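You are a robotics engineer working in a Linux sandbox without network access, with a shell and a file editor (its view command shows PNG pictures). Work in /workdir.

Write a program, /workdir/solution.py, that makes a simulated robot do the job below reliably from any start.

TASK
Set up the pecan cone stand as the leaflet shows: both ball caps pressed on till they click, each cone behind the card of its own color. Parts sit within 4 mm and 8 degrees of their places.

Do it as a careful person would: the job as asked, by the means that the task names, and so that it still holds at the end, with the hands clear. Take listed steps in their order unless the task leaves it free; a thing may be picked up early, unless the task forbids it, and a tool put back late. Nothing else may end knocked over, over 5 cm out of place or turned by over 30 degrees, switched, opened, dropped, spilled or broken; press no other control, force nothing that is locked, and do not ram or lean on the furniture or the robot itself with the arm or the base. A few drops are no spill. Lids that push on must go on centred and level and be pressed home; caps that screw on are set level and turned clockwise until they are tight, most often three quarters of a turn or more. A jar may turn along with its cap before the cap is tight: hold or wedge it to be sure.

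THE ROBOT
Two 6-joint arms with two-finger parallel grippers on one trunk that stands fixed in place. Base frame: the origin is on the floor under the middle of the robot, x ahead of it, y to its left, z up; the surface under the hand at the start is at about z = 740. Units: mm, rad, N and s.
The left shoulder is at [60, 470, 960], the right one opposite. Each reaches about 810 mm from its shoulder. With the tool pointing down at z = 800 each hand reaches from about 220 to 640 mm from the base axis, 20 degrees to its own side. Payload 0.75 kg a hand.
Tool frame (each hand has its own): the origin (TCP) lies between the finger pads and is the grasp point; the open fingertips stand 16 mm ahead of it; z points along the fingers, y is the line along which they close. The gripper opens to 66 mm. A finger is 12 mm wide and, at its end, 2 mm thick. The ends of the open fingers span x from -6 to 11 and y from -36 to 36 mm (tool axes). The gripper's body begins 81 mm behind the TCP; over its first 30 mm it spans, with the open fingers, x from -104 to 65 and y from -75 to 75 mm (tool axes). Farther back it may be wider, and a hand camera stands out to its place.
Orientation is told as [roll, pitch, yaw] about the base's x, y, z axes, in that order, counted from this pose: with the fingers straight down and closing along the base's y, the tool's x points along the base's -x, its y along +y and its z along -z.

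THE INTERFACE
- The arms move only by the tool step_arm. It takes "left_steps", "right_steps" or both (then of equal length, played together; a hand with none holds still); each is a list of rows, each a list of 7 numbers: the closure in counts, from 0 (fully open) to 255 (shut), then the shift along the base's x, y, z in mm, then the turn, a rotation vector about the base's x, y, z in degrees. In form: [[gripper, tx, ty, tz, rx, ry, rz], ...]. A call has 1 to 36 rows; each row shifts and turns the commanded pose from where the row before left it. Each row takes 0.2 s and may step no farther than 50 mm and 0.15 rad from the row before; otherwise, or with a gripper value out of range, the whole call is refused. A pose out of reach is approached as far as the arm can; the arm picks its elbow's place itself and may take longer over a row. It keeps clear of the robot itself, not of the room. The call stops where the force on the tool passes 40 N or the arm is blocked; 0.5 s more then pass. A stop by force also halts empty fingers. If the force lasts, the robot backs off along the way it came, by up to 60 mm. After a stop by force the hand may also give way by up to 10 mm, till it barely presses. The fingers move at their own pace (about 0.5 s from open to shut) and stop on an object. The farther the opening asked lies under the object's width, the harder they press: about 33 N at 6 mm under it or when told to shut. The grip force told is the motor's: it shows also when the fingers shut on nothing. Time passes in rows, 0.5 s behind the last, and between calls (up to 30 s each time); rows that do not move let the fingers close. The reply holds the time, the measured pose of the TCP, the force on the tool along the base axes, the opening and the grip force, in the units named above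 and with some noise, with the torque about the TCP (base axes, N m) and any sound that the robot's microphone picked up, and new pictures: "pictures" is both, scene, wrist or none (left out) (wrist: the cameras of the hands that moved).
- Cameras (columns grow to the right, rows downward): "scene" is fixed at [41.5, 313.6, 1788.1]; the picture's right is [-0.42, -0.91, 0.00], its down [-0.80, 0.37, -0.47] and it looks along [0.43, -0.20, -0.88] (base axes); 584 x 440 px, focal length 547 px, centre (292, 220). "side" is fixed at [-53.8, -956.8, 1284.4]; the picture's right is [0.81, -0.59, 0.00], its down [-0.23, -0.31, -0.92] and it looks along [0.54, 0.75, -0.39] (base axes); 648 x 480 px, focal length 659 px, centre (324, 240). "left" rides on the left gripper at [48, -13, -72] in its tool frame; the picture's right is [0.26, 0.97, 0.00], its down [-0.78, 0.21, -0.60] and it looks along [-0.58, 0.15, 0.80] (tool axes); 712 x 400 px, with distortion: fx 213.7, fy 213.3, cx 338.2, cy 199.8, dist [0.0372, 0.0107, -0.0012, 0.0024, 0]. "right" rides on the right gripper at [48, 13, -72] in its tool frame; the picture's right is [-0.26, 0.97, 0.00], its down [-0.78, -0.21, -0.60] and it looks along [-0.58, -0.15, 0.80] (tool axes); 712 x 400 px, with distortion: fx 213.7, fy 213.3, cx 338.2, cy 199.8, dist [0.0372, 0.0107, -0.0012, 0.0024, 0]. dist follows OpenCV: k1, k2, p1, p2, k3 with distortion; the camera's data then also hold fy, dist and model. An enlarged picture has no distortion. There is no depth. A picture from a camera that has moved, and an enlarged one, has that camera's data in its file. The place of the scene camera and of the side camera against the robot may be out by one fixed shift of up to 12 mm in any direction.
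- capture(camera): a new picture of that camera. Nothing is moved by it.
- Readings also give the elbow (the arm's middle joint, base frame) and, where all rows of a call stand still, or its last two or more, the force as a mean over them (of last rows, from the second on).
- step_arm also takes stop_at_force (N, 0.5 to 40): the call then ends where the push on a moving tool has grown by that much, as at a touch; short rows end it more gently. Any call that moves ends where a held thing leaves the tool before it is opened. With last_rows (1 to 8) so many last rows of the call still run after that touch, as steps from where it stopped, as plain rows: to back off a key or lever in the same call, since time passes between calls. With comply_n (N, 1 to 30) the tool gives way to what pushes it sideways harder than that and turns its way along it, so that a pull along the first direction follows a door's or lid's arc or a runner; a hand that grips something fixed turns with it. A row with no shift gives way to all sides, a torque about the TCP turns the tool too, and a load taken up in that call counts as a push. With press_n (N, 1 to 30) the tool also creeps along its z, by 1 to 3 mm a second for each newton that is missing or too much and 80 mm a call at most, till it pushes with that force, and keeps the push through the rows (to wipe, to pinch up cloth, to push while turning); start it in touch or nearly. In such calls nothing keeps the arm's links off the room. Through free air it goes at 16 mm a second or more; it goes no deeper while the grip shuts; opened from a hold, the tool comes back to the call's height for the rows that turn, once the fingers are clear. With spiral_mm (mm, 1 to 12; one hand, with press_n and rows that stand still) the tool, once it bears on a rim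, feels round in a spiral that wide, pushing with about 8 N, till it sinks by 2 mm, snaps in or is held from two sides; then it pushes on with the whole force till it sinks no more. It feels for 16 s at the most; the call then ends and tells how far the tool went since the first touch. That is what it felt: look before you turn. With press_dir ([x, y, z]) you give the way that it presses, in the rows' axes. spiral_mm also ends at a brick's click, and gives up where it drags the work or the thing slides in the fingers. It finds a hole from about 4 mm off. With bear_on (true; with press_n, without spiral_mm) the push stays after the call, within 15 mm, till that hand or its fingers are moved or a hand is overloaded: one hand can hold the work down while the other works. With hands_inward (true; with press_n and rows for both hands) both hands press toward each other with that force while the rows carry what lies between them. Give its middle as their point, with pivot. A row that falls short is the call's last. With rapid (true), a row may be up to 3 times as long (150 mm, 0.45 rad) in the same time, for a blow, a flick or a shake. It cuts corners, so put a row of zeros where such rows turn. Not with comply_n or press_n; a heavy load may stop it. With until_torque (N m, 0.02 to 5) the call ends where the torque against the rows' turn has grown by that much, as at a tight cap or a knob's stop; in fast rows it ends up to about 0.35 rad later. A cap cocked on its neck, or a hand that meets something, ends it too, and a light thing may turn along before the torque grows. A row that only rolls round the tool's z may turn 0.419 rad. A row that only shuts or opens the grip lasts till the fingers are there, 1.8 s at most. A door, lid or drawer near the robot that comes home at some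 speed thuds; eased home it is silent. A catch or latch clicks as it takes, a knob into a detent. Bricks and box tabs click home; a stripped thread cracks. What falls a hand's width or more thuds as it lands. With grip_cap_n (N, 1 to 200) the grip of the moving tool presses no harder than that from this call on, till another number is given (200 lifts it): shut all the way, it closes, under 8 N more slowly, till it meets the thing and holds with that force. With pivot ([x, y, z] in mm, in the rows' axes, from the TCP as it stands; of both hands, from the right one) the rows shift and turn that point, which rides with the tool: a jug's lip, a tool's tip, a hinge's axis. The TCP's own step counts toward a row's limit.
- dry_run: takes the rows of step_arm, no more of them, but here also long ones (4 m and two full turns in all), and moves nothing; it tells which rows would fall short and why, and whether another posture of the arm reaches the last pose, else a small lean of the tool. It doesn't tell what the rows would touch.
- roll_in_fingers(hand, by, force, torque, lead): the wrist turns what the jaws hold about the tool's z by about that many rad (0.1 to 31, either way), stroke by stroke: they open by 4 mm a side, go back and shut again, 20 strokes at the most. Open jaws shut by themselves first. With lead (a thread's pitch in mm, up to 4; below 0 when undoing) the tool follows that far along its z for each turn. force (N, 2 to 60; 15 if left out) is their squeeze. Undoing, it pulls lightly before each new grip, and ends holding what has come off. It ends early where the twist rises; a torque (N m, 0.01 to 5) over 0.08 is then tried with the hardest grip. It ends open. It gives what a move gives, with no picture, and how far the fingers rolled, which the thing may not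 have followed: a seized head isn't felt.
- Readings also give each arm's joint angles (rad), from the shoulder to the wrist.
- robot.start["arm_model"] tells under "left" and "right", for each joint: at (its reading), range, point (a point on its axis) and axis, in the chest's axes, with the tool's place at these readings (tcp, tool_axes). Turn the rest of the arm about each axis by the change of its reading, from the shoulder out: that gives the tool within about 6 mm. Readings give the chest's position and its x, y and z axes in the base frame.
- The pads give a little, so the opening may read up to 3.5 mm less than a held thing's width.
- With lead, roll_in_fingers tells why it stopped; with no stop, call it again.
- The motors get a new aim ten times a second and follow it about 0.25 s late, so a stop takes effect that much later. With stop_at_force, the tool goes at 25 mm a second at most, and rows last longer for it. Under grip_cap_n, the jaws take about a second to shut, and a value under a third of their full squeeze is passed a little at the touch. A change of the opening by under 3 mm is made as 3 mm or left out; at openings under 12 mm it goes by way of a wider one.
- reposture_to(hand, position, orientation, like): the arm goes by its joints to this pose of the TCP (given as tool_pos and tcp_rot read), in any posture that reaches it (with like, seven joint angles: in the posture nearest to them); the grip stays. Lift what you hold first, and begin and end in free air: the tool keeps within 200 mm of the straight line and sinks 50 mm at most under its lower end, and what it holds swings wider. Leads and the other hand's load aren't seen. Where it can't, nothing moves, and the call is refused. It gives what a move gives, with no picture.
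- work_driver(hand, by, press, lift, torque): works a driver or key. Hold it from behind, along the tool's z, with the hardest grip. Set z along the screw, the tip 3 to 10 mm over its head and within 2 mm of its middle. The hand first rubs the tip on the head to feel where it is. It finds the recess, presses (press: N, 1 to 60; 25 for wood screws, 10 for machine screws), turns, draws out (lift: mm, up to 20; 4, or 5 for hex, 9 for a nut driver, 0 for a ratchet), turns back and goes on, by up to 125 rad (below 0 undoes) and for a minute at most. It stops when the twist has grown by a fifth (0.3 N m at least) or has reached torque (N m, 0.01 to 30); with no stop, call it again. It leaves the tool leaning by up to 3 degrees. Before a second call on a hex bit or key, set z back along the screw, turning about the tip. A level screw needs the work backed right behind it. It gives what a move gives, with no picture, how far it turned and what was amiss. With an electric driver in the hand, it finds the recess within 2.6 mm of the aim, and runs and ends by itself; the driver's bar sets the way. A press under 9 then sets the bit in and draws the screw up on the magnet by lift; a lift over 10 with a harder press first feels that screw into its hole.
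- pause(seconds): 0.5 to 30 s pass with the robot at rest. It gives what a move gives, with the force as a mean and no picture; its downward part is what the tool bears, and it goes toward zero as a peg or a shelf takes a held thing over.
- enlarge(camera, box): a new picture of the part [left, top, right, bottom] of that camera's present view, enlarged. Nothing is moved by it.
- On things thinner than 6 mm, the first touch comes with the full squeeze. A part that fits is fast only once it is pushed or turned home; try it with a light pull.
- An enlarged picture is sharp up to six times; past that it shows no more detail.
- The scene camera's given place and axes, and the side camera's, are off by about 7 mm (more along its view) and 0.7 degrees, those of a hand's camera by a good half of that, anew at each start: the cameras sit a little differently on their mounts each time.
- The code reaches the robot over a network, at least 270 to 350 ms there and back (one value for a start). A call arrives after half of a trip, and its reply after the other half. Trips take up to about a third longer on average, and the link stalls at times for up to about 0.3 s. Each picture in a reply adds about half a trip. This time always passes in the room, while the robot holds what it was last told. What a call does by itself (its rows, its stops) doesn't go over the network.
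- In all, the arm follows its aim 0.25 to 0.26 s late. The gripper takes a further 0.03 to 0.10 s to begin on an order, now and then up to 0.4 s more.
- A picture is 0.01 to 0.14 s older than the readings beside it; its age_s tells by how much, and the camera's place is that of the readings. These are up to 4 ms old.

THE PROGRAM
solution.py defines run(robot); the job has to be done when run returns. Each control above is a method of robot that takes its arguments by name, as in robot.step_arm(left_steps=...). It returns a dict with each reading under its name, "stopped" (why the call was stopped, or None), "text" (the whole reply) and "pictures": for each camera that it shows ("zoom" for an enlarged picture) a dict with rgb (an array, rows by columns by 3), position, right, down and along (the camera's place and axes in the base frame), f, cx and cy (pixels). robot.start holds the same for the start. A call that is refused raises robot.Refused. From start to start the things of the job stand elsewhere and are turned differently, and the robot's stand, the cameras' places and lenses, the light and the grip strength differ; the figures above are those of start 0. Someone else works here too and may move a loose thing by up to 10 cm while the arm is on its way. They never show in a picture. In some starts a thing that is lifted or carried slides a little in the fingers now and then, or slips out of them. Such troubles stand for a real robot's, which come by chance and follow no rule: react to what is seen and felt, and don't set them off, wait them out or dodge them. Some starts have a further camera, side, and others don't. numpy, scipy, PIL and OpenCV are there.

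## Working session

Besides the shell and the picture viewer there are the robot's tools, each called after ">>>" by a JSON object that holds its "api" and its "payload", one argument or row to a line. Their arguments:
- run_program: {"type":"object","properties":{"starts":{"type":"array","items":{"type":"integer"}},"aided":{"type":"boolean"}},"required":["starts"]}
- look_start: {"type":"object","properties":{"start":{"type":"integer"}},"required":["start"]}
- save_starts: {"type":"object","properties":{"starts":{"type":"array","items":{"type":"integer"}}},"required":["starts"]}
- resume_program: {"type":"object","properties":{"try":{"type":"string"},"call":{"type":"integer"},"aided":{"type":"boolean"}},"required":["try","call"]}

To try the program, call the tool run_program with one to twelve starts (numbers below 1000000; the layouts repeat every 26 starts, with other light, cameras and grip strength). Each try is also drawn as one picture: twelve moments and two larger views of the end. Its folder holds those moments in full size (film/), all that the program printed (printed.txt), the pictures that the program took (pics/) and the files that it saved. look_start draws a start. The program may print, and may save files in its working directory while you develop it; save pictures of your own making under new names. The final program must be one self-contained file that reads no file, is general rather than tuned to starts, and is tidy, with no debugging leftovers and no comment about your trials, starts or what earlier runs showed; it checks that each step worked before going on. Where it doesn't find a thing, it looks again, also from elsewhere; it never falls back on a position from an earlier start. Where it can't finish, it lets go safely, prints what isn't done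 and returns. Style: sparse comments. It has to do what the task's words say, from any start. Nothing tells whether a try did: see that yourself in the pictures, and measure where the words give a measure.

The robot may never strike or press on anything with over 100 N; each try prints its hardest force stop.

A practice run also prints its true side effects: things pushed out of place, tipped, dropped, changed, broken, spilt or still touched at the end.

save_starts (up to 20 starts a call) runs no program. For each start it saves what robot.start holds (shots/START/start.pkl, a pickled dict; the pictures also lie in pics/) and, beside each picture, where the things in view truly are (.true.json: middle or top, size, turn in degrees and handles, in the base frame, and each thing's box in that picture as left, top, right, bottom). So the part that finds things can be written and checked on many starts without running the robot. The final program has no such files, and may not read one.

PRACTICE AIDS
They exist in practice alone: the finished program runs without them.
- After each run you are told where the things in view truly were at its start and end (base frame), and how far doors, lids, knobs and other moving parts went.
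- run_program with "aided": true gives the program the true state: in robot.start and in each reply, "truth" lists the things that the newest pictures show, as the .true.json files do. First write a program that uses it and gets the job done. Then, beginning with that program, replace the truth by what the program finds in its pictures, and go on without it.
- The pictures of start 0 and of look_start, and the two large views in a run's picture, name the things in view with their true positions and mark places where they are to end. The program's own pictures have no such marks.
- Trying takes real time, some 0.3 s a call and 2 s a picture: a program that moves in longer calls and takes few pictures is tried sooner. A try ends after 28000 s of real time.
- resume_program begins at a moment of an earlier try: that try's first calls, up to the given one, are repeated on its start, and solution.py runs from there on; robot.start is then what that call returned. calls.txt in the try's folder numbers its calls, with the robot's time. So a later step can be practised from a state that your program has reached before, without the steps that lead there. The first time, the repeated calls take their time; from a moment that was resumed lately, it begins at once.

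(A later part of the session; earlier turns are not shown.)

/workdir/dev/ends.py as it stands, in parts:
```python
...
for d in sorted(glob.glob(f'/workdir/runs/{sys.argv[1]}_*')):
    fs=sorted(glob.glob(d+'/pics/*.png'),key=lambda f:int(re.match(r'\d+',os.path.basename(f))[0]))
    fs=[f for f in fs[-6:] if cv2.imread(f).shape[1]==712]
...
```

View /tmp/ends.png

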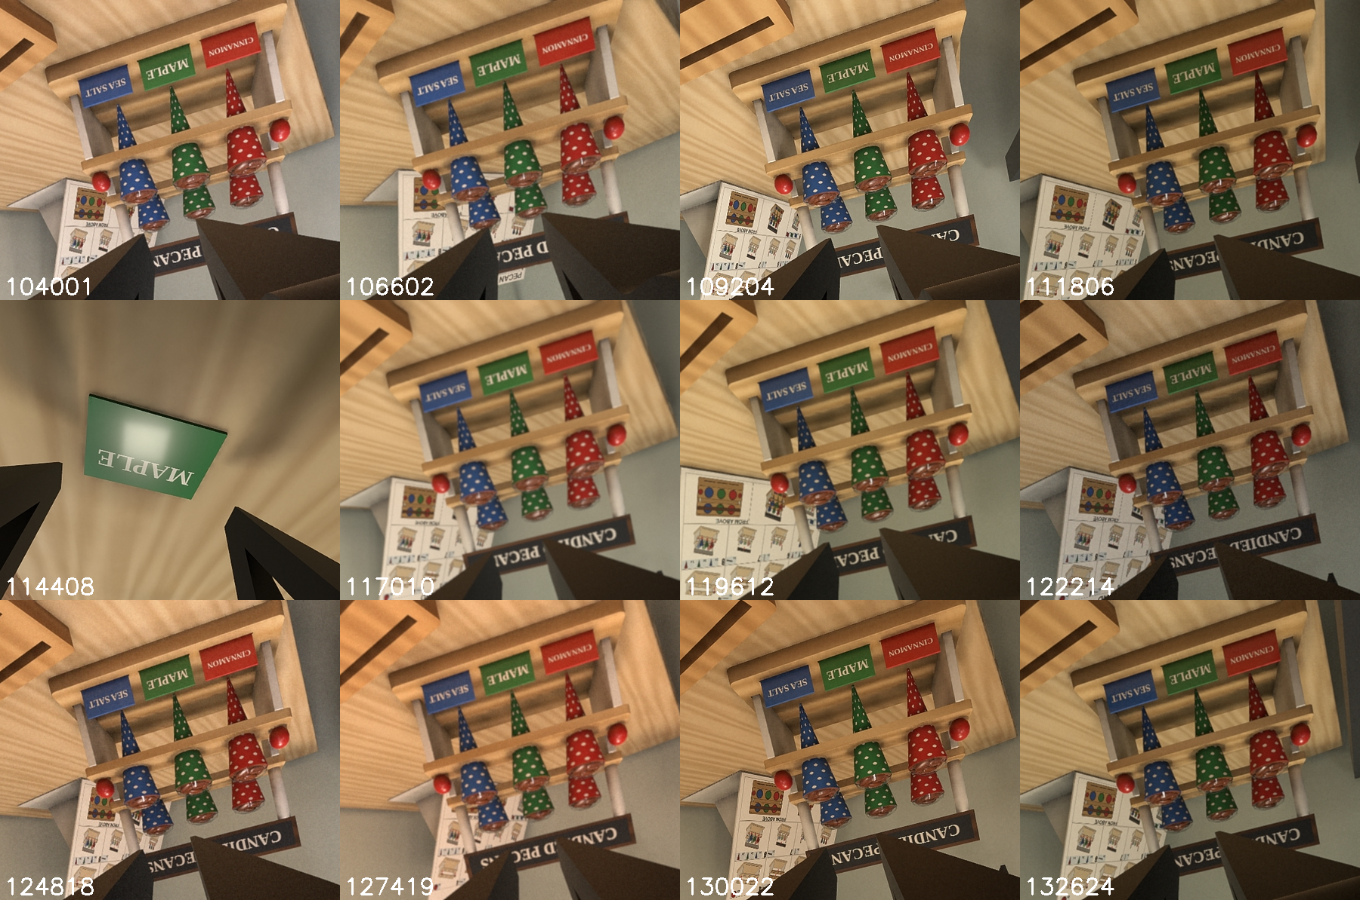

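View /workdir/runs/044_start114408/film.png

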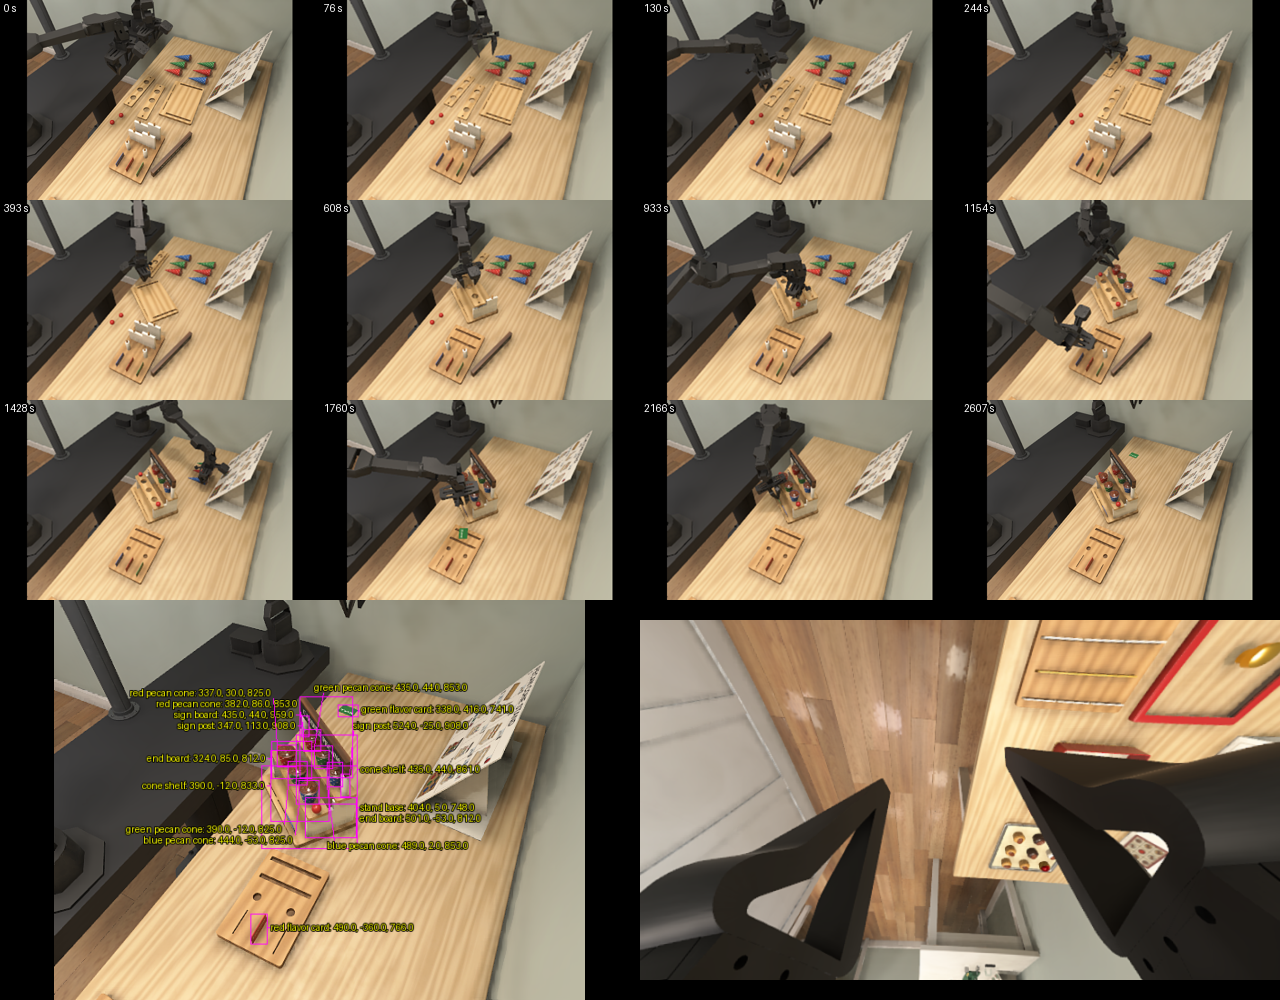

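```bash
cd /workdir && export OMP_NUM_THREADS=1 PYTHONPATH=$PYTHONPATH:/workdir/dev && cat > /tmp/hp.py <<'E'
import sys,glob,re,os,cv2,numpy as np
d,a,b=sys.argv[1],int(sys.argv[2]),int(sys.argv[3]); only=len(sys.argv)>4
fs=sorted(glob.glob(d+'/pics/*.png'),key=lambda f:int(re.match(r'\d+',os.path.basename(f))[0]))
ims=[]
for f in fs:
    n=int(re.match(r'\d+',os.path.basename(f))[0])
    if a<=n<=b:
        im=cv2.imread(f)
        if only and im.shape[1]!=712: continue
        im=cv2.resize(im,(300,190)); cv2.putText(im,str(n),(5,20),0,.7,(255,255,0),2); ims.append(im)
print(len(ims))
rows=[np.hstack((ims+[0*ims[0]]*5)[k:k+5]) for k in range(0,len(ims),5)]
cv2.imwrite('/tmp/hp.png',np.vstack(rows))
E
python3 /tmp/hp.py runs/044_start114408 820 1200 x; sed -n '815,1151p' runs/044_start114408/calls.txt | awk '{printf "%s:%s ", $1, substr($4,1,1)}'; cat runs/044_start114408/pics/831_zoom.json | head -c 600
```

```text
21
815:s 816:s 817:s 818:s 819:s 820:s 821:s 822:r 823:s 824:s 825:r 826:e 827:e 828:s 829:s 830:s 831:s 832:s 833:s 834:s 835:s 836:r 837:s 838:s 839:s 840:r 841:e 842:e 843:e 844:s 845:e 846:e 847:e 848:s 849:s 850:s 851:s 852:s 853:s 854:s 855:s 856:s 857:s 858:s 859:s 860:s 861:s 862:s 863:s 864:s 865:s 866:e 867:e 868:e 869:s 870:s 871:s 872:s 873:s 874:s 875:s 876:s 877:s 878:s 879:s 880:s 881:s 882:s 883:s 884:s 885:e 886:e 887:e 888:s 889:s 890:s 891:s 892:s 893:s 894:s 895:s 896:s 897:s 898:s 899:s 900:s 901:s 902:s 903:s 904:s 905:e 906:e 907:e 908:s 909:s 910:s 911:s 912:s 913:s 914:s 915:s 916:s 917:s 918:s 919:s 920:s 921:s 922:s 923:e 924:e 925:e 926:s 927:s 928:s 929:s 930:s 931:s 932:s 933:s 934:s 935:s 936:s 937:s 938:s 939:s 940:s 941:e 942:e 943:e 944:s 945:s 946:s 947:s 948:s 949:s 950:s 951:s 952:s 953:s 954:s 955:s 956:s 957:s 958:s 959:s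 960:s 961:s 962:s 963:s 964:s 965:s 966:s 967:s 968:s 969:r 970:s 971:s 972:e 973:e 974:e 975:s 976:r 977:s 978:s 979:s 980:s 981:s 982:r 983:s 984:s 985:s 986:e 987:e 988:e 989:e 990:e 991:e 992:s 993:s 994:r 995:e 996:s 997:s 998:r 999:e 1000:e 1001:e 1002:s 1003:s 1004:s 1005:s 1006:s 1007:s 1008:s 1009:s 1010:s 1011:s 1012:s 1013:s 1014:r 1015:s 1016:s 1017:s 1018:e 1019:e 1020:e 1021:s 1022:s 1023:r 1024:e 1025:e 1026:e 1027:s 1028:s 1029:s 1030:s 1031:s 1032:s 1033:s 1034:s 1035:s 1036:s 1037:s 1038:s 1039:s 1040:s 1041:r 1042:s 1043:s 1044:s 1045:e 1046:e 1047:e 1048:e 1049:e 1050:e 1051:s 1052:s 1053:r 1054:e 1055:e 1056:e 1057:s 1058:s 1059:s 1060:s 1061:s 1062:s 1063:s 1064:s 1065:s 1066:s 1067:r 1068:s 1069:s 1070:s 1071:e 1072:e 1073:e 1074:s 1075:s 1076:r 1077:e 1078:e 1079:e 1080:s 1081:s 1082:s 1083:s 1084:s 1085:s 1086:s 1087:s 1088:s 1089:s 1090:s 1091:s 1092:s 1093:r 1094:s 1095:s 1096:s 1097:e 1098:e 1099:e 1100:e 1101:e 1102:e 1103:s 1104:s 1105:r 1106:e 1107:e 1108:e 1109:s 1110:s 1111:s 1112:s 1113:s 1114:s 1115:s 1116:s 1117:s 1118:s 1119:s 1120:s 1121:s 1122:s 1123:r 1124:s 1125:s 1126:s 1127:e 1128:e 1129:e 1130:s 1131:s 1132:r 1133:e 1134:e 1135:e 1136:s 1137:s 1138:s 1139:s 1140:s 1141:s 1142:s 1143:s 1144:s 1145:s 1146:s 1147:s 1148:s 1149:s 1150:r 1151:s {"position": [523.5, -417.1, 882.1], "right": [-0.9732, 0.2279, 0.033], "down": [0.1827, 0.6761, 0.7138], "along": [0.1403, 0.7006, -0.6996], "f": 357.5, "cx": 397.4, "cy": 321.8, "age_s": 0.046}
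```

View /tmp/hp.png

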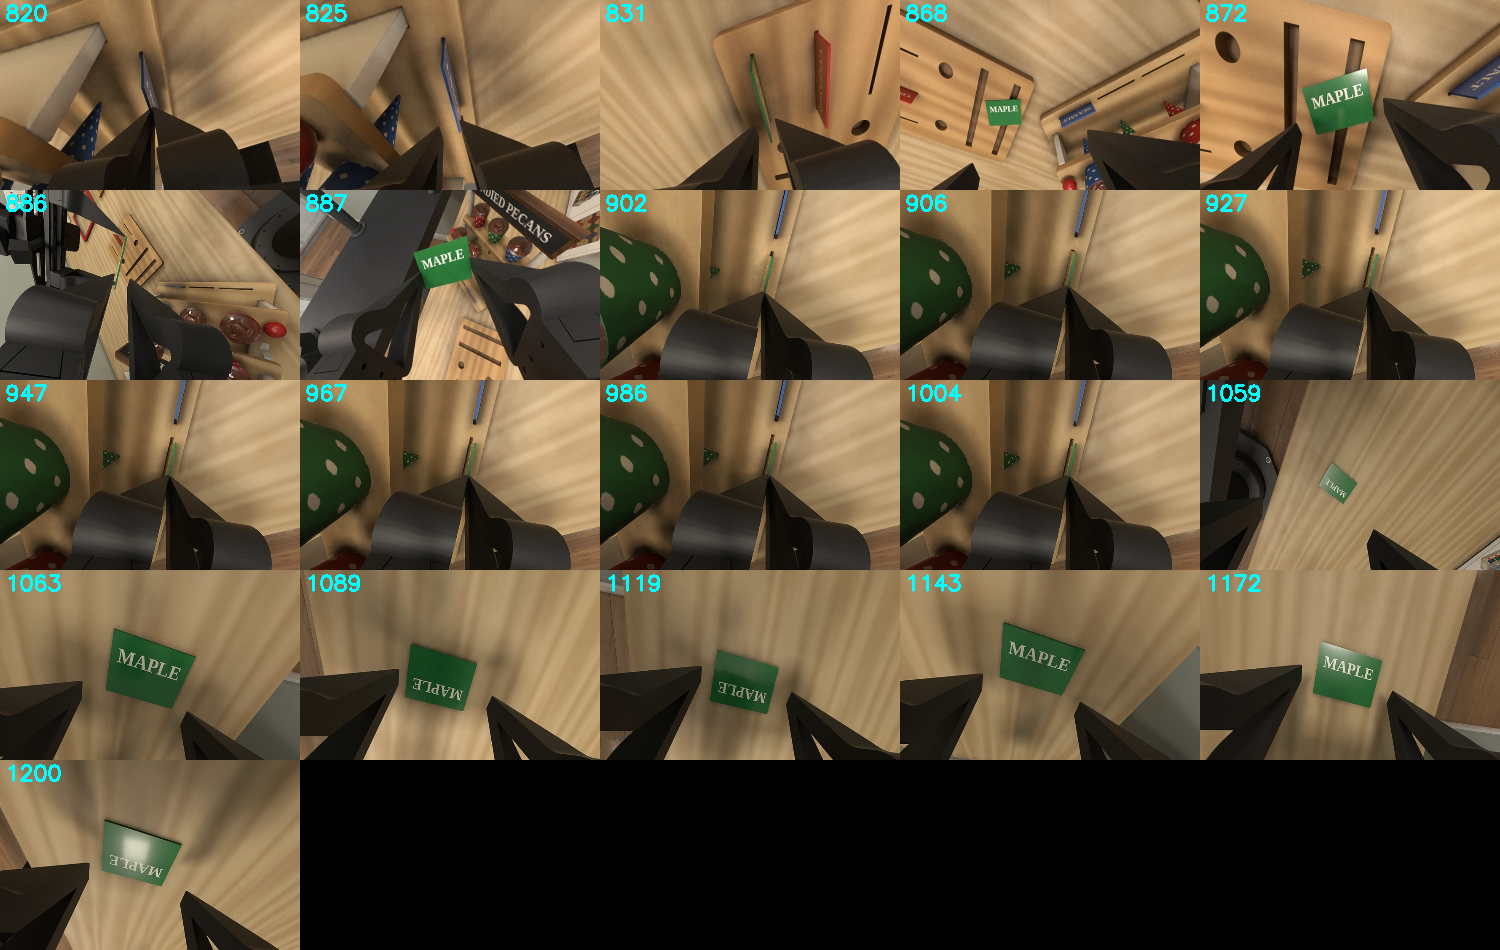

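```bash
cd /workdir && cat dev/t6.py dev/drops.py /tmp/cfg_040.py; sed -n 8,285p src/e_arm.py | sed -n '105,280p'; sed -n 1,20p src/j_job.py
```

```text
import hooks,drops,os,traceback,resource,re as _re
from hooks import say
_run=run
def run(robot):
    cfg={}; exec(open('/workdir/dev/cfg.py').read(),cfg)
    start=int(_re.search(r'start(\d+)',os.getcwd()).group(1))
    open('cfg.py','w').write(open('/workdir/dev/cfg.py').read())
    if start in cfg.get('NO_SIDE',()): robot.start['pictures'].pop('side',None)
    robot=hooks.install(globals(),robot); hooks.trace(globals())
    for name in ('survey','bring_base','fill','inspect','recover'):
        def wrapped(self,*a,f=getattr(Job,name),name=name):
            r=f(self,*a); hooks.checkpoint(self,getattr(a[0],'name',name) if a else name); return r
        setattr(Job,name,wrapped)
    drops.install(globals(),cfg,start,say)
    try: _run(robot)
    except Exception: say(traceback.format_exc()); print('CRASH',traceback.format_exc()[-200:])
    say('END rss',resource.getrusage(resource.RUSAGE_SELF).ru_maxrss//1024)
import numpy as np
def install(G,cfg,start,say):
    Job,Trouble,norm,SWEEP=G['Job'],G['Trouble'],G['norm'],G['SWEEP']
    drops=dict(cfg.get('DROPS',{}).get(start,{})); ONLY=cfg.get('ONLY',())
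    if isinstance(ONLY,dict): ONLY=ONLY.get(start,())
    def drop(arm):
        say('TEST DROP',arm.held,'from',arm.held.T[:3,3].round(0)); thing,arm.held=arm.held,None
        arm.set_fingers(min(arm.width+14,66)); arm.set_fingers(0); arm.held=thing; arm.least_width=np.inf
        raise Trouble(f'the {thing} slipped out (test)')
    put_up=Job.put_up
    def put_up2(self,arm,place):
        share=drops.pop(place.name,None)
        if share is None: return put_up(self,arm,place)
        if share==0: drop(arm)
        def sweep(route,speed=38.0):
            del arm.sweep
            d=np.r_[0,np.cumsum(norm(np.diff(route,axis=0)*SWEEP,axis=1))]; k=np.searchsorted(d,share*d[-1]*.999)
            q=route[k-1]+(route[k]-route[k-1])*(share*d[-1]-d[k-1])/(d[k]-d[k-1]); arm.sweep(list(route[:k])+[q]); drop(arm)
        arm.sweep=sweep
        return put_up(self,arm,place)
    Job.put_up=put_up2
    if ONLY:
        fill=Job.fill
        Job.fill=lambda s,p: fill(s,p) if any(w in p.name for w in ONLY) else True
        Job.inspect=lambda s: True
DROPS={154:{'left ball cap':0},155:{'right ball cap':.3},157:{'left ball cap':.6},158:{'right ball cap':.9},
159:{'left sign post':0},160:{'right sign post':.3},161:{'left sign post':.6},162:{'right sign post':.9},
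164:{'sign':0},166:{'sign':.3},168:{'sign':.6},171:{'sign':.9}}
ONLY={s:('board','front shelf','cap') for s in (154,155,157,158)}
ONLY.update({s:('board','back shelf','post') for s in (159,160,161,162)})
ONLY.update({s:('board','back shelf','post','sign') for s in (164,166,168,171)})
NO_SIDE=(159,164,168)
        self.errors, self.bias = np.zeros(len(ERRORS)), np.zeros(6)
        self.bodies, self.ghosts = arm_bodies(self.side), arm_bodies(self.side)
        self.closure, self.snapped = 0, False
        # the thing in the fingers, its pose in the tool's frame, the kind of hold, and the least opening with it
        self.held, self.grip, self.grips, self.least_width = None, None, None, 0.0
        # for each joint: what it trails beyond the model when it goes back and forth, and the way it last went
        self.trail, self.way = np.zeros((2, 6)), np.zeros(6)
        self.note(robot.start)
        self.mount = inv(forward(self.side, self.q)) @ camera_pose(robot.start["pictures"][name])
        self.aim, self.aim_known = forward(self.side, self.q), False

    def note(self, reply):
        roll, pitch, yaw = reply[self.name + "_tcp_rot"]
        self.width, self.joints = reply[self.name + "_gripper_width"], list(reply[self.name + "_joint angles"])
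        self.load = reply[self.name + "_contact_force"][2]
        self.stand_at(pose(rz(yaw) @ ry(pitch) @ rx(roll) @ DOWN, reply[self.name + "_tool_pos"]))

    def stand_at(self, reading):
        self.q = inverse(self.side, reading)
        self.update()

    def update(self):
        self.T = self.place(self.bodies, self.q, self.width)
        if self.held:
            self.held.T = self.T @ self.grip

    def flexed(self, q, errors):
        q = q + errors[:6]
        q[1:3] += errors[6:8] * (levers(self.side, q)[1:3, :2].sum(1) - [0.4, 0.25]) / 0.25
        return q

    def place(self, bodies, q, width):
        """Puts the bodies where the arm is at these readings; gives the tool's pose."""
        T, _, _, (upper, fore) = chain(self.side, self.flexed(q, self.errors))
        T = twist(self.bias + np.r_[0, 0, self.errors[14], 0, 0, 0], T[:3, 3]) @ T
        for thing, frame in zip(bodies, (T @ at(y=width / 2), T @ at(y=-width / 2), T, fore, upper)):
            thing.T = frame
        return T

    def camera_on(self, T, errors):
        return T @ twist(errors[8:14], self.mount[:3, 3]) @ self.mount

    def camera_at(self, q, errors):
        return self.camera_on(at(z=errors[14]) @ forward(self.side, self.flexed(q, errors)), errors)

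    def solve(self, T):
        """The readings at which the tool is truly at T, or None."""
        q = inverse(self.side, twist(-self.bias - np.r_[0, 0, self.errors[14], 0, 0, 0], T[:3, 3]) @ T)
        if q[2] < BEND + 0.05:
            return None
        q -= self.errors[:6]
        q -= self.flexed(q, self.errors) - q - self.errors[:6]
        return q if (q > LOW).all() and (q < HIGH).all() else None

    def aim_for(self, q, force=np.zeros(3)):
        torque = jacobian(self.side, q, forward(self.side, q)[:3, 3])[:3].T @ force / 1000
        sag = (levers(self.side, q) * SAG).sum(1) + SOFTNESS * torque
        back, forth = self.trail
        return q + sag + self.way * (FRICTION + FRICTION_GROWTH * abs(sag)) + back + (forth - back) * (1 + self.way) / 2

    def play(self, aims):
        """Sends joint aims as rows of the tool's pose."""
        for first in range(0, len(aims), 36):
            rows = []
            for q in aims[first:first + 36]:
                T = forward(self.side, q)
                step = np.r_[T[:3, 3] - self.aim[:3, 3], deg(rotvec(T[:3, :3] @ self.aim[:3, :3].T))]
                step /= max(1, norm(step[:3]) / 49, norm(step[3:]) / 8.5)
                rows.append([self.closure, *step.tolist()])
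                self.aim = pose(rot(rad(step[3:])) @ self.aim[:3, :3], self.aim[:3, 3] + step[:3])
            self.send(rows)

    def send(self, rows, **options):
        self.heed(self.robot.step_arm(**{self.name + "_steps": rows}, **options))

    def heed(self, reply):
        self.note(reply)
        self.snapped |= bool(re.search("heard:.*(snap|click)", reply["text"]))
        if reply["stopped"]:
            self.aim, self.aim_known = forward(self.side, self.q), False
            if "left the tool" in reply["stopped"]:
                self.least_width = np.inf
        if self.has_dropped:
            raise Trouble(f"the {self.held} slipped out of the {self.name} hand")
        if reply["stopped"]:
            raise Trouble(f"the {self.name} arm was stopped")

    @property
    def has_dropped(self):
        return self.held is not None and self.width < self.least_width

    def reset_aim(self):
        """Tells the robot outright where to aim, since the sum of many rows drifts; in free air only."""
        if not self.aim_known:
            self.way[:] = 0
        aim = self.aim if self.aim_known else forward(self.side, self.aim_for(self.q))
        angles = Rotation.from_matrix(aim[:3, :3] @ DOWN).as_euler("xyz").tolist()
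        with suppress(self.robot.Refused):
            reply = self.robot.reposture_to(hand=self.name, position=aim[:3, 3].tolist(), orientation=angles,
                                            like=self.joints)
            self.aim, self.aim_known = aim, True
            self.heed(reply)

    def follow(self, path, learn=0.0):
        """Runs through joint readings, and learns that share of what the joints still lack at the end."""
        aims, before = [], self.q
        for q in path:
            self.way = np.clip(self.way + (q - before) / REVERSAL, -1, 1)
            aims.append(self.aim_for(q))
            before = q
        self.play(aims + aims[-1:])
        shares = learn * (0.65 + 0.35 * np.outer([-1, 1], self.way))
        self.trail = np.clip(self.trail + shares * (path[-1] - self.q), -0.012, 0.012)

    def sweep(self, route, speed=38.0):
        """Goes through joint readings, by straight lines in the joints' space."""
        path = []
        for a, b in zip(route, route[1:]):
            rows = max(norm((b - a) * SWEEP), 315 * norm(b - a)) / speed
            if rows > 0.05:
                path += [a + (b - a) * t for t in eased(rows)]
        self.follow(path or route[-1:])

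    def straight(self, A, B, speed):
        """Joint readings along the line from A to B at speed mm a row, or None beyond the reach."""
        xi = untwist(B @ inv(A), A[:3, 3])
        path = [self.solve(between(A, B, t)) for t in eased(max(norm(xi[:3]), 300 * norm(xi[3:])) / speed)]
        if any(q is None for q in path) or abs(np.diff([path[0]] + path, axis=0)).max() > 1:
            return None
        return path

    def move(self, *poses, speed=15.0):
        paths = [self.straight(A, B, speed) for A, B in zip((self.T,) + poses, poses)]
        if None in paths:
            raise Trouble(f"out of the {self.name} arm's reach")
        self.follow(sum(paths, []))

    def descend(self, T, onward, learn):
        """Comes down to T in free air. Each joint takes a run-up, so that its friction is as on the way onward."""
        goals = [self.solve(goal) for goal in (raised(self.T, 5), raised(T, 11), T, raised(T, -onward))]
        if any(q is None for q in goals):
            raise Trouble(f"out of the {self.name} arm's reach")
        up, top, q, end = goals
        way = np.where(end - q > -0.2 * REVERSAL, 1, -1)
        top = q - way * np.maximum(way * (q - top), RUN_UP)
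        there = [up + (top - up) * t for t in eased(norm((top - up) * SWEEP) / 14 + 0.01)]
        self.follow([up] + there + [top + (q - top) * t for t in (0, 0, 0.3, 0.6, 0.85, 1)], learn)

    def push(self, *forces):
        """Bears down where the tool stands, with one force (N) after the other."""
        downward = np.linalg.solve(jacobian(self.side, self.q, self.T[:3, 3]), -np.eye(6)[2])
        self.way = np.sign(downward) * [0, 1, 1, 0, 0, 0]
        self.play([self.aim_for(self.q, -force * Z) for force in forces])

    def hold(self, thing, grip):
        """Takes it that the thing sits in the fingers at grip, but may have slid along the pads."""
        self.held, self.grip, tool = thing, grip, inv(grip)
        thing.sit(self, grip, spread((1.0, 0.4, 1.0), (0.7, 1.5, 0.5), tool[:3, :3]), apply(tool, TIP))
        self.update()

    def miss(self, T, points):
        """How far points that ride with the tool are from where they would be with the tool at T."""
        return apply(T, points) - apply(self.T, points)

    def set_fingers(self, width, force=200):
        self.closure = int(np.clip(round((OPEN - width) / 0.2588), 0, 255))
        self.send([[self.closure, 0, 0, 0, 0, 0, 0]] * (3 if force > 100 else 7), grip_cap_n=force)


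def eased(rows):
    """Shares of a way of so many full rows, with a gentle start and end."""
    n = int(np.ceil(rows)) + (2 if rows > 1 else 0)
    steps = np.minimum(np.minimum(np.arange(n) + 1, n - np.arange(n) - 0.3) / 2.2, 1) if n > 1 else np.ones(1)
    return np.cumsum(steps) / steps.sum()


# ---------------------------------------------------------------- the job

# for each kind: how deep it goes onto or into its place, how well it has to be lined up, and its play when there
FITS = {"board": (10, 0.8, spread((0.4, 0.5, 0.3), (0.2, 0.6, 0.3))),
        "shelf": (22, 1.0, spread((0.8, 0.5, 0.4), (0.3, 0.2, 0.3))),
        "cap": (12, 0.9, spread((0.8, 0.6, 1.0), 0.1)),
        "cone": (73, 1.0, spread((0.8, 0.8, 1.0), (2.0, 2.0, 0.1))),
        "post": (12, 0.9, spread((0.8, 0.6, 0.5), (0.6, 0.6, 0.1))),
        "sign": (14, 1.0, spread((1.2, 0.8, 0.5), (1.0, 0.2, 0.4))),
        "card": (7, 0.8, spread((0.4, 0.4, 0.7), (2.5, 0.5, 0.5)))}
# the cones leave no room for the hand right above a card, so it goes in leaning forward, till the slot has pried it
# somewhat upright in the fingers, and drops the last bit
CARD_LEAN, CARD_PRY, CARD_DROP = rad(13), rad(4.5), 3.0
# the parts that may be laid elsewhere when they are in the way
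MOVABLE = "shelf", "cap", "cone"


class Place:
```

View /workdir/runs/044_start130022/film.png

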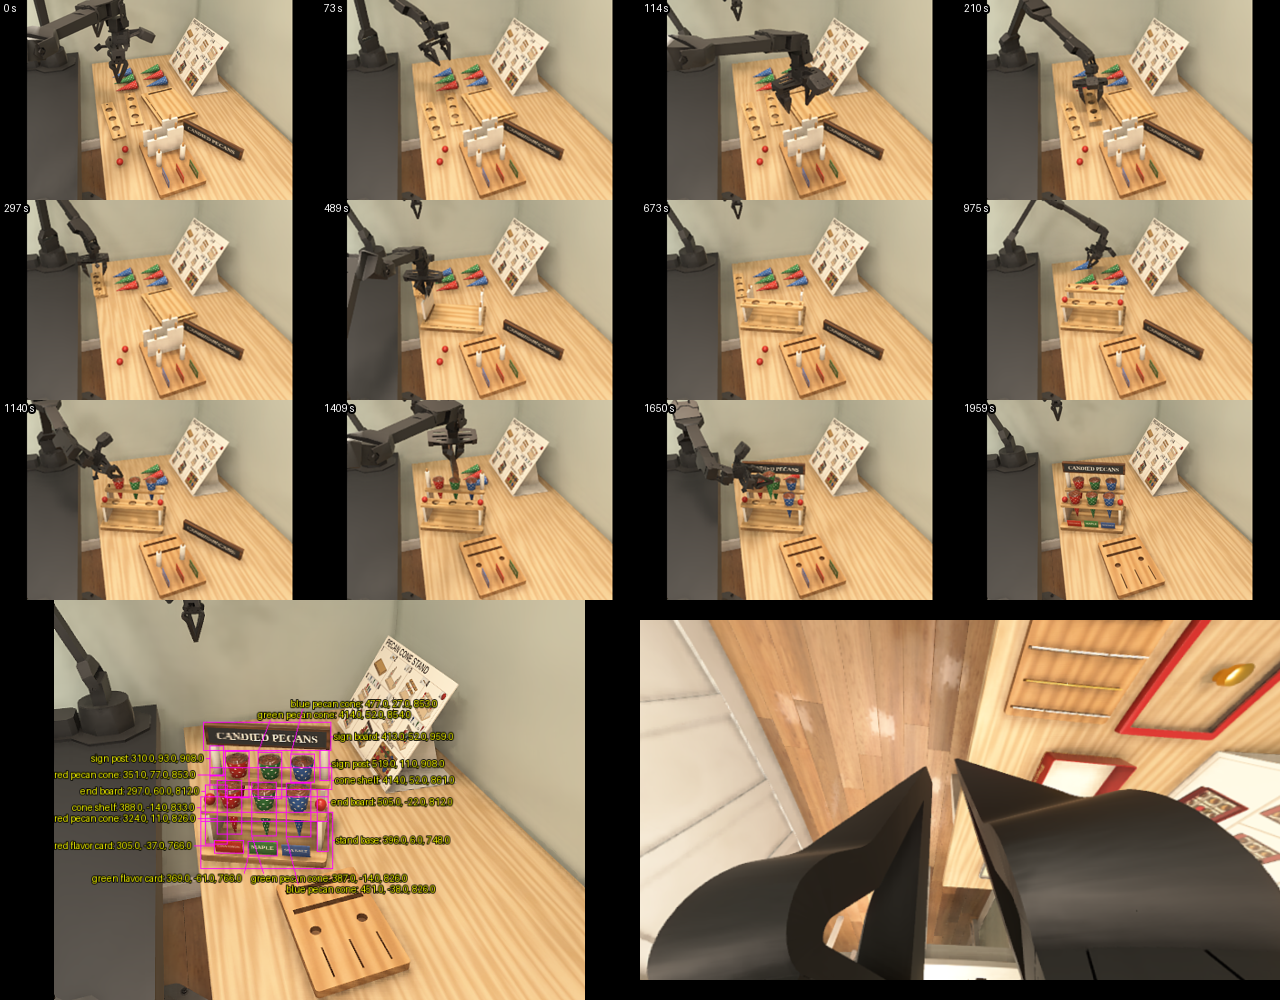

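```bash
cd /workdir && export OMP_NUM_THREADS=1 PYTHONPATH=$PYTHONPATH:/workdir/dev && python3 /tmp/hp.py runs/044_start130022 118 215 x; cp /tmp/hp.png /tmp/hp1.png; sed -n '100,175p' runs/044_start130022/calls.txt | awk '{printf "%s:%s:%s ", $1, $2, substr($4,1,1)}'; python3 - <<'E'
import cv2,numpy as np
d='runs/044_start114408/pics/'
ims=[cv2.resize(cv2.imread(d+f'{n}_zoom.png')[60:290,300:560],(480,425),interpolation=cv2.INTER_CUBIC) for n in (902,906,1004)]
im2=[cv2.resize(cv2.imread(d+f'{n}_zoom.png'),(480,360)) for n in (886,907,908)]
cv2.imwrite('/tmp/hp2.png',np.vstack([np.hstack(ims),np.hstack(im2)]))
E
```

```text
12
100:269.0:s 101:271.2:s 102:273.2:s 103:281.9:s 104:283.7:s 105:284.7:r 106:285.1:e 107:285.6:e 108:286.0:e 109:289.9:s 110:292.1:s 111:293.1:s 112:296.9:s 113:298.1:r 114:304.2:s 115:305.3:r 116:306.5:s 117:307.8:s 118:309.0:s 119:309.3:e 120:309.7:e 121:310.2:e 122:310.7:e 123:311.1:e 124:311.6:e 125:323.0:s 126:329.2:s 127:330.2:r 128:330.5:e 129:331.2:e 130:331.6:e 131:335.1:s 132:338.3:s 133:341.5:s 134:344.0:s 135:344.3:e 136:344.9:e 137:345.3:e 138:347.2:s 139:351.8:s 140:352.1:e 141:352.6:e 142:357.8:s 143:358.1:e 144:358.6:e 145:366.7:s 146:367.0:e 147:367.6:e 148:374.9:s 149:375.2:e 150:375.7:e 151:377.4:s 152:379.1:s 153:381.2:s 154:381.5:e 155:382.0:e 156:391.1:s 157:399.7:s 158:400.7:s 159:401.7:r 160:402.0:e 161:402.7:e 162:403.1:e 163:408.3:s 164:411.1:s 165:412.7:s 166:414.9:s 167:417.1:s 168:422.7:s 169:423.7:r 170:424.0:e 171:424.5:e 172:425.0:e 173:428.5:s 174:428.8:e 175:429.3:e 
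```

View /tmp/hp1.png

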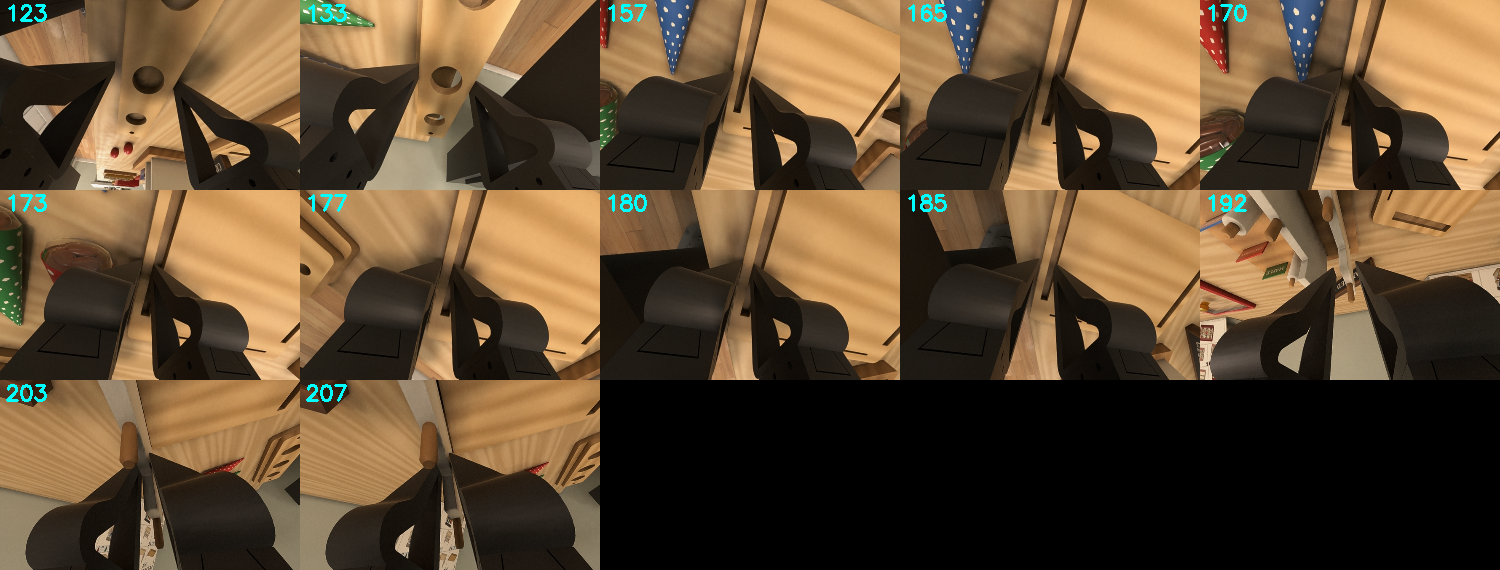

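View /tmp/hp2.png

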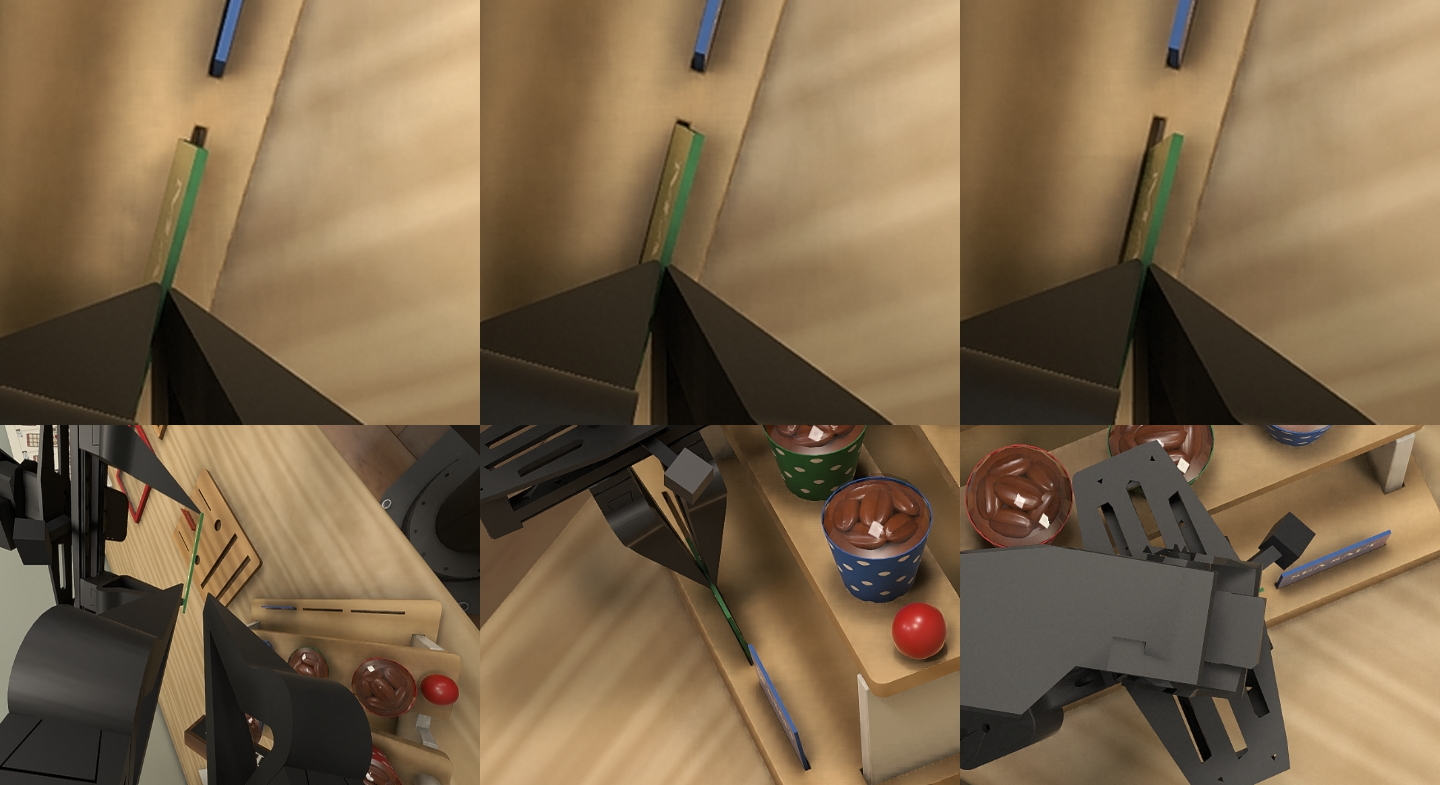

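```bash
cd /workdir && sed -n '/^def trace/,/^def /p' dev/hooks.py | head -60; sed -n 155,315p src/h_plan.py | sed -n '1,48p;100,160p'; grep -n 'PLATFORM' src/*.py | head -5
```

```text
def trace(G):
    """log the skills"""
    Ctx.G=G; Job,Arm=G['Job'],G['Arm']
    def wrap(cls,name,before=None,after=None):
        f=getattr(cls,name)
        def g(self,*a,**k):
            if before: say(name,before(self,*a,**k))
            r=f(self,*a,**k)
            if after: say(name,after(self,r,*a,**k))
            return r
        setattr(cls,name,g)
    lean=lambda T:f'{np.degrees(np.arccos(-T[2,2])):.0f}'
    wrap(Job,'grasp',lambda s,arm,t,h,*a:f'{arm.name} {t} at {t.T[:3,3].round(0)} lean {lean(t.T@h)}')
    wrap(Job,'recover',lambda s,*a:'...',lambda s,r,*a:f'lost {[str(g[0]) for g in s.lost]}')
    wrap(Job,'review',None,lambda s,r,*a:f'{[(str(t),t.middle.round(0).tolist(),t in s.things) for t in r]}')
    wrap(G['Place'],'holds',None,lambda s,r,t,*a:f'{r} {s.name} off {(G["apply"](G["inv"](s.goal()),t.middle)-t.shape.middle).round(1)} tilt {np.degrees(G["tilt_of"](t.T)):.1f}')
    def tr(self,*a): say('TROUBLE',*a); Exception.__init__(self,*a)
    G['Trouble'].__init__=tr
    wrap(Job,'lay',lambda s,arm,T:f'{T[:3,3].round(0)}')
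    wrap(Job,'put_up',lambda s,arm,p:f'{arm.name} {p.name}')
    wrap(Job,'slide',lambda s,t,way:f'{t} {len(way)} to {way[-1][:2,3].round(0)} {np.degrees(G["yaw_of"](way[-1])):.0f}')
    wrap(Arm,'set_fingers',None,lambda s,r,w,*a:f'{w} -> {s.width}')
    wrap(Arm,'push',None,lambda s,r,*f:f'{f} at {s.T[:3,3].round(1)} F {Ctx.log.last[s.name+"_contact_force"]} w {s.width} {"SNAP" if s.snapped else ""}')
    wrap(Arm,'move',None,lambda s,r,*p,**k:f'miss {s.miss(p[-1],[G["TIP"]])[0].round(1)} {np.degrees(G["rotvec"](p[-1][:3,:3]@s.T[:3,:3].T)).round(1)} z {s.T[2,3]:.1f} F {Ctx.log.last[s.name+"_contact_force"]}')
    wrap(Arm,'descend',None,lambda s,r,T,*g:f'miss {s.miss(T,[G["TIP"]])[0].round(1)} {np.degrees(G["rotvec"](T[:3,:3]@s.T[:3,:3].T)).round(1)} z {s.T[2,3]:.1f} way {s.way.round(1)}')

class Planner(Cell):
    """Works out which arm takes a thing how, and where it goes next."""

    def __init__(self, robot):
        super().__init__(robot)
        # tool poses at which something went wrong in the present step
        self.setbacks = []

    def crowding(self, arm, thing, tool, grips, rise):
        """What the lack of room for the open hand costs at a tool pose and above it, and what a setback there does."""
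        others, room = self.obstacles(thing)[:-1], 12.0
        least = -2.5 * (thing is arm.held)
        for height in (0, rise / 2, rise):
            q = arm.solve(raised(tool, height))
            if q is None:
                return np.inf
            room = self.room(arm, q, grips.opening, others, room)
            low = (gap(part, self.table, 20) < spare for part, spare in zip(arm.ghosts, (-2, -2, 4, 12)))
            if room < least or any(low):
                return np.inf
        again = sum(norm(untwist(tool @ inv(T), T[:3, 3]) * [1, 1, 0.2, 100, 100, 100]) < 14 for T in self.setbacks)
        return (1 - room / 12) ** 2 + 0.8 * again

    def stances(self, thing, poses, grips=None, rise=0.0, extra=0.0, slant=0.3):
        grips = grips or LIFTS[thing.kind]
        rise = max(rise, grips.rise)
        return [Stances(self, arm, thing, poses, grips, rise, extra, slant) for arm in self.arms.values()]

    def direct(self, starts, ends):
        """The cheapest carry by one arm: cost, arm, hold, and the pose of the thing at its end."""
        for _ in range(3000):
            costs = np.array([a.best[0] + b.best for a, b in zip(starts, ends)])
            k, p, g = np.unravel_index(costs.argmin(), costs.shape)
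            if costs[k, p, g] == np.inf:
                break
            if starts[k].confirm(0, g) and ends[k].confirm(p, g):
                return costs[k, p, g], starts[k].arm, starts[k].hold(0, g), ends[k].poses[p]
        return np.inf, None, None, None

    def by_table(self, starts, stops, ends):
        """The cheapest carry to a stop from which another carry leads to the end; given like a direct one."""
        for _ in range(3000):
            first, second = (np.hstack([a.best[0] + b.best for a, b in zip(some, stops)]) for some in (starts, ends))
            costs = first.min(1) + second.min(1)
            p = costs.argmin()
            if costs[p] == np.inf:
                break

    def starts(self, thing, grips=None):
        return self.stances(thing, [thing.T], grips, slant=0.8 if thing.fallen else 0.3)

    def stops(self, thing, grips=None, keep_clear=()):
        poses, extra = self.free_spots(thing, keep_clear)
        return self.stances(thing, poses, grips, extra=extra)

    def free_spots(self, thing, keep_clear=()):
        """Poses in which a thing can be laid down on the table, or a shelf on the other one, and what each costs."""
        rest, period = RESTS[thing.kind][thing.rest * toppled(thing)]
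        x, y, yaw = np.mgrid[int(self.edge):660:18, -440:507:22, 0:period:15].reshape(3, -1)
        poses = resting(x, y, rad(yaw)) @ rest
        prints = footprint(thing, poses)
        room = floor_room(prints, self.obstacles(*self.family(thing))[:-1] + list(keep_clear))
        extra = np.where(room > 14, (np.maximum(45 - room, 0) / 30) ** 2, np.inf)
        extra += np.where(prints[..., 0].min(1) > self.edge + (45 if thing.kind == "cap" else 6), 0, np.inf)
        extra += norm(poses[:, :2, 3] - thing.T[:2, 3], axis=1) / 1500
        for other in self.all("shelf") * (thing.kind == "shelf"):
            if other is not thing and self.family(other) == [other] and other.on is None:
                # set off to one side, so that the fingers can't catch both
                tops = np.array([other.T @ at(y=y, z=10) for y in (-11, 11)])
                clear = floor_room(footprint(thing, tops), keep_clear) > 10
                poses, extra = np.vstack([poses, tops]), np.r_[extra, np.where(clear, -1.0, np.inf)]
        pick = np.argsort(extra)[:min(np.isfinite(extra).sum(), 2500)]
        if not len(pick):
            raise Trouble(f"there is no room to lay the {thing} down")
        return poses[pick], extra[pick]

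    def way_over_table(self, thing, worth, movable=()):
        """Poses through which a thing can be slid to where worth, a cost of poses, is least."""
        here = np.r_[thing.T[:2, 3], yaw_of(thing.T)]
        steps = np.mgrid[-24:5, -16:17, 0:36]
        nodes = steps.reshape(3, -1).T * [15, 15, rad(10)] + here
        poses = resting(*nodes.T)
        start = np.flatnonzero(~steps.any(0).ravel())[0]
        prints = footprint(thing, poses)
        room = floor_room(prints, self.obstacles(thing, *movable)[:-1])
        toll = 1 + (np.maximum(28 - room, 0) / 8) ** 2
        for other in movable:
            toll += {"shelf": 0.3, "cap": 1.0}.get(other.kind, 4.0) * (floor_room(prints, [other]) < 14)
        free = np.flatnonzero((room >= min(9, room[start] - 1)) & (nodes[:, 0] >= min(self.edge + 60, here[0])))
        holds = SLIDES[thing.kind].poses
        holdable = np.zeros((len(nodes), 2 * len(holds)), bool)
        holdable[free] = np.hstack([np.isfinite(strain(arm, poses[free], holds)) for arm in self.arms.values()])
        links, cells = [], np.array(np.unravel_index(free, steps.shape[1:])).T
        for step in np.delete(np.mgrid[-1:2, -1:2, -1:2].reshape(3, -1).T, 13, 0):
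            ahead = np.ravel_multi_index((cells + step).T, steps.shape[1:], mode=("clip", "clip", "wrap"))
            ok = (holdable[free] & holdable[ahead]).any(1) & (ahead != free)
            links.append(np.c_[free, ahead, 0.02 * norm(step) * (toll[free] + toll[ahead]) / 2][ok])
        a, b, length = np.vstack(links).T
        graph = csr_array((length, (a.astype(np.int32), b.astype(np.int32))), shape=(len(nodes),) * 2)
        costs, before = dijkstra(graph, indices=start, return_predecessors=True)
        reached = np.isfinite(costs)
        costs[reached] += worth(poses[reached]) + 0.15 * toll[reached]
        costs[start] -= 0.3
        way = [costs.argmin()]
        if costs[way[0]] == np.inf:
            return None
        while way[0] != start:
            way.insert(0, before[way[0]])
src/f_sight.py:9:PLATFORM = 172
src/f_sight.py:11:    slices(((40, PLATFORM), (-610, 610), (770, 835))),
src/g_motion.py:47:            (5.0, ((-300, PLATFORM), (-700, 700), (600, 835))), (-20.0, ((-300, 1200), (590, 900), (600, 2000))),
src/j_job.py:232:            return np.where(footprint(thing, poses)[..., 0].min(1) > PLATFORM + 65, 3 * costs, np.inf)
```

```bash
cd /workdir && python3 - <<'E'
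import cv2,numpy as np,glob,json
d='runs/044_start130022/'
print(sorted(glob.glob(d+'film/*'))[:6])
for n in (133,134,135): print(open(d+f'pics/{n}_zoom.json').read()[:60])
f=sorted(glob.glob(d+'film/*'))[4]
im=cv2.imread(f); print(im.shape)
ims=[cv2.resize(cv2.imread(d+f'pics/{n}_zoom.png'),(480,360)) for n in (134,135)]+[cv2.resize(im[:im.shape[0]*3//5,:im.shape[1]*3//5],(480,360))]
cv2.imwrite('/tmp/hp2.png',np.hstack(ims))
E
```

```text
['runs/044_start130022/film/00_0s.png', 'runs/044_start130022/film/01_73s.png', 'runs/044_start130022/film/02_114s.png', 'runs/044_start130022/film/03_210s.png', 'runs/044_start130022/film/04_297s.png', 'runs/044_start130022/film/05_489s.png']
{"position": [273.9, 282.0, 852.4], "right": [-0.985, -0.169
{"position": [273.5, -768.2, 1362.5], "right": [0.9586, -0.2
{"position": [106.2, 10.5, 2162.7], "right": [0.1412, -0.99,
(400, 640, 3)
```

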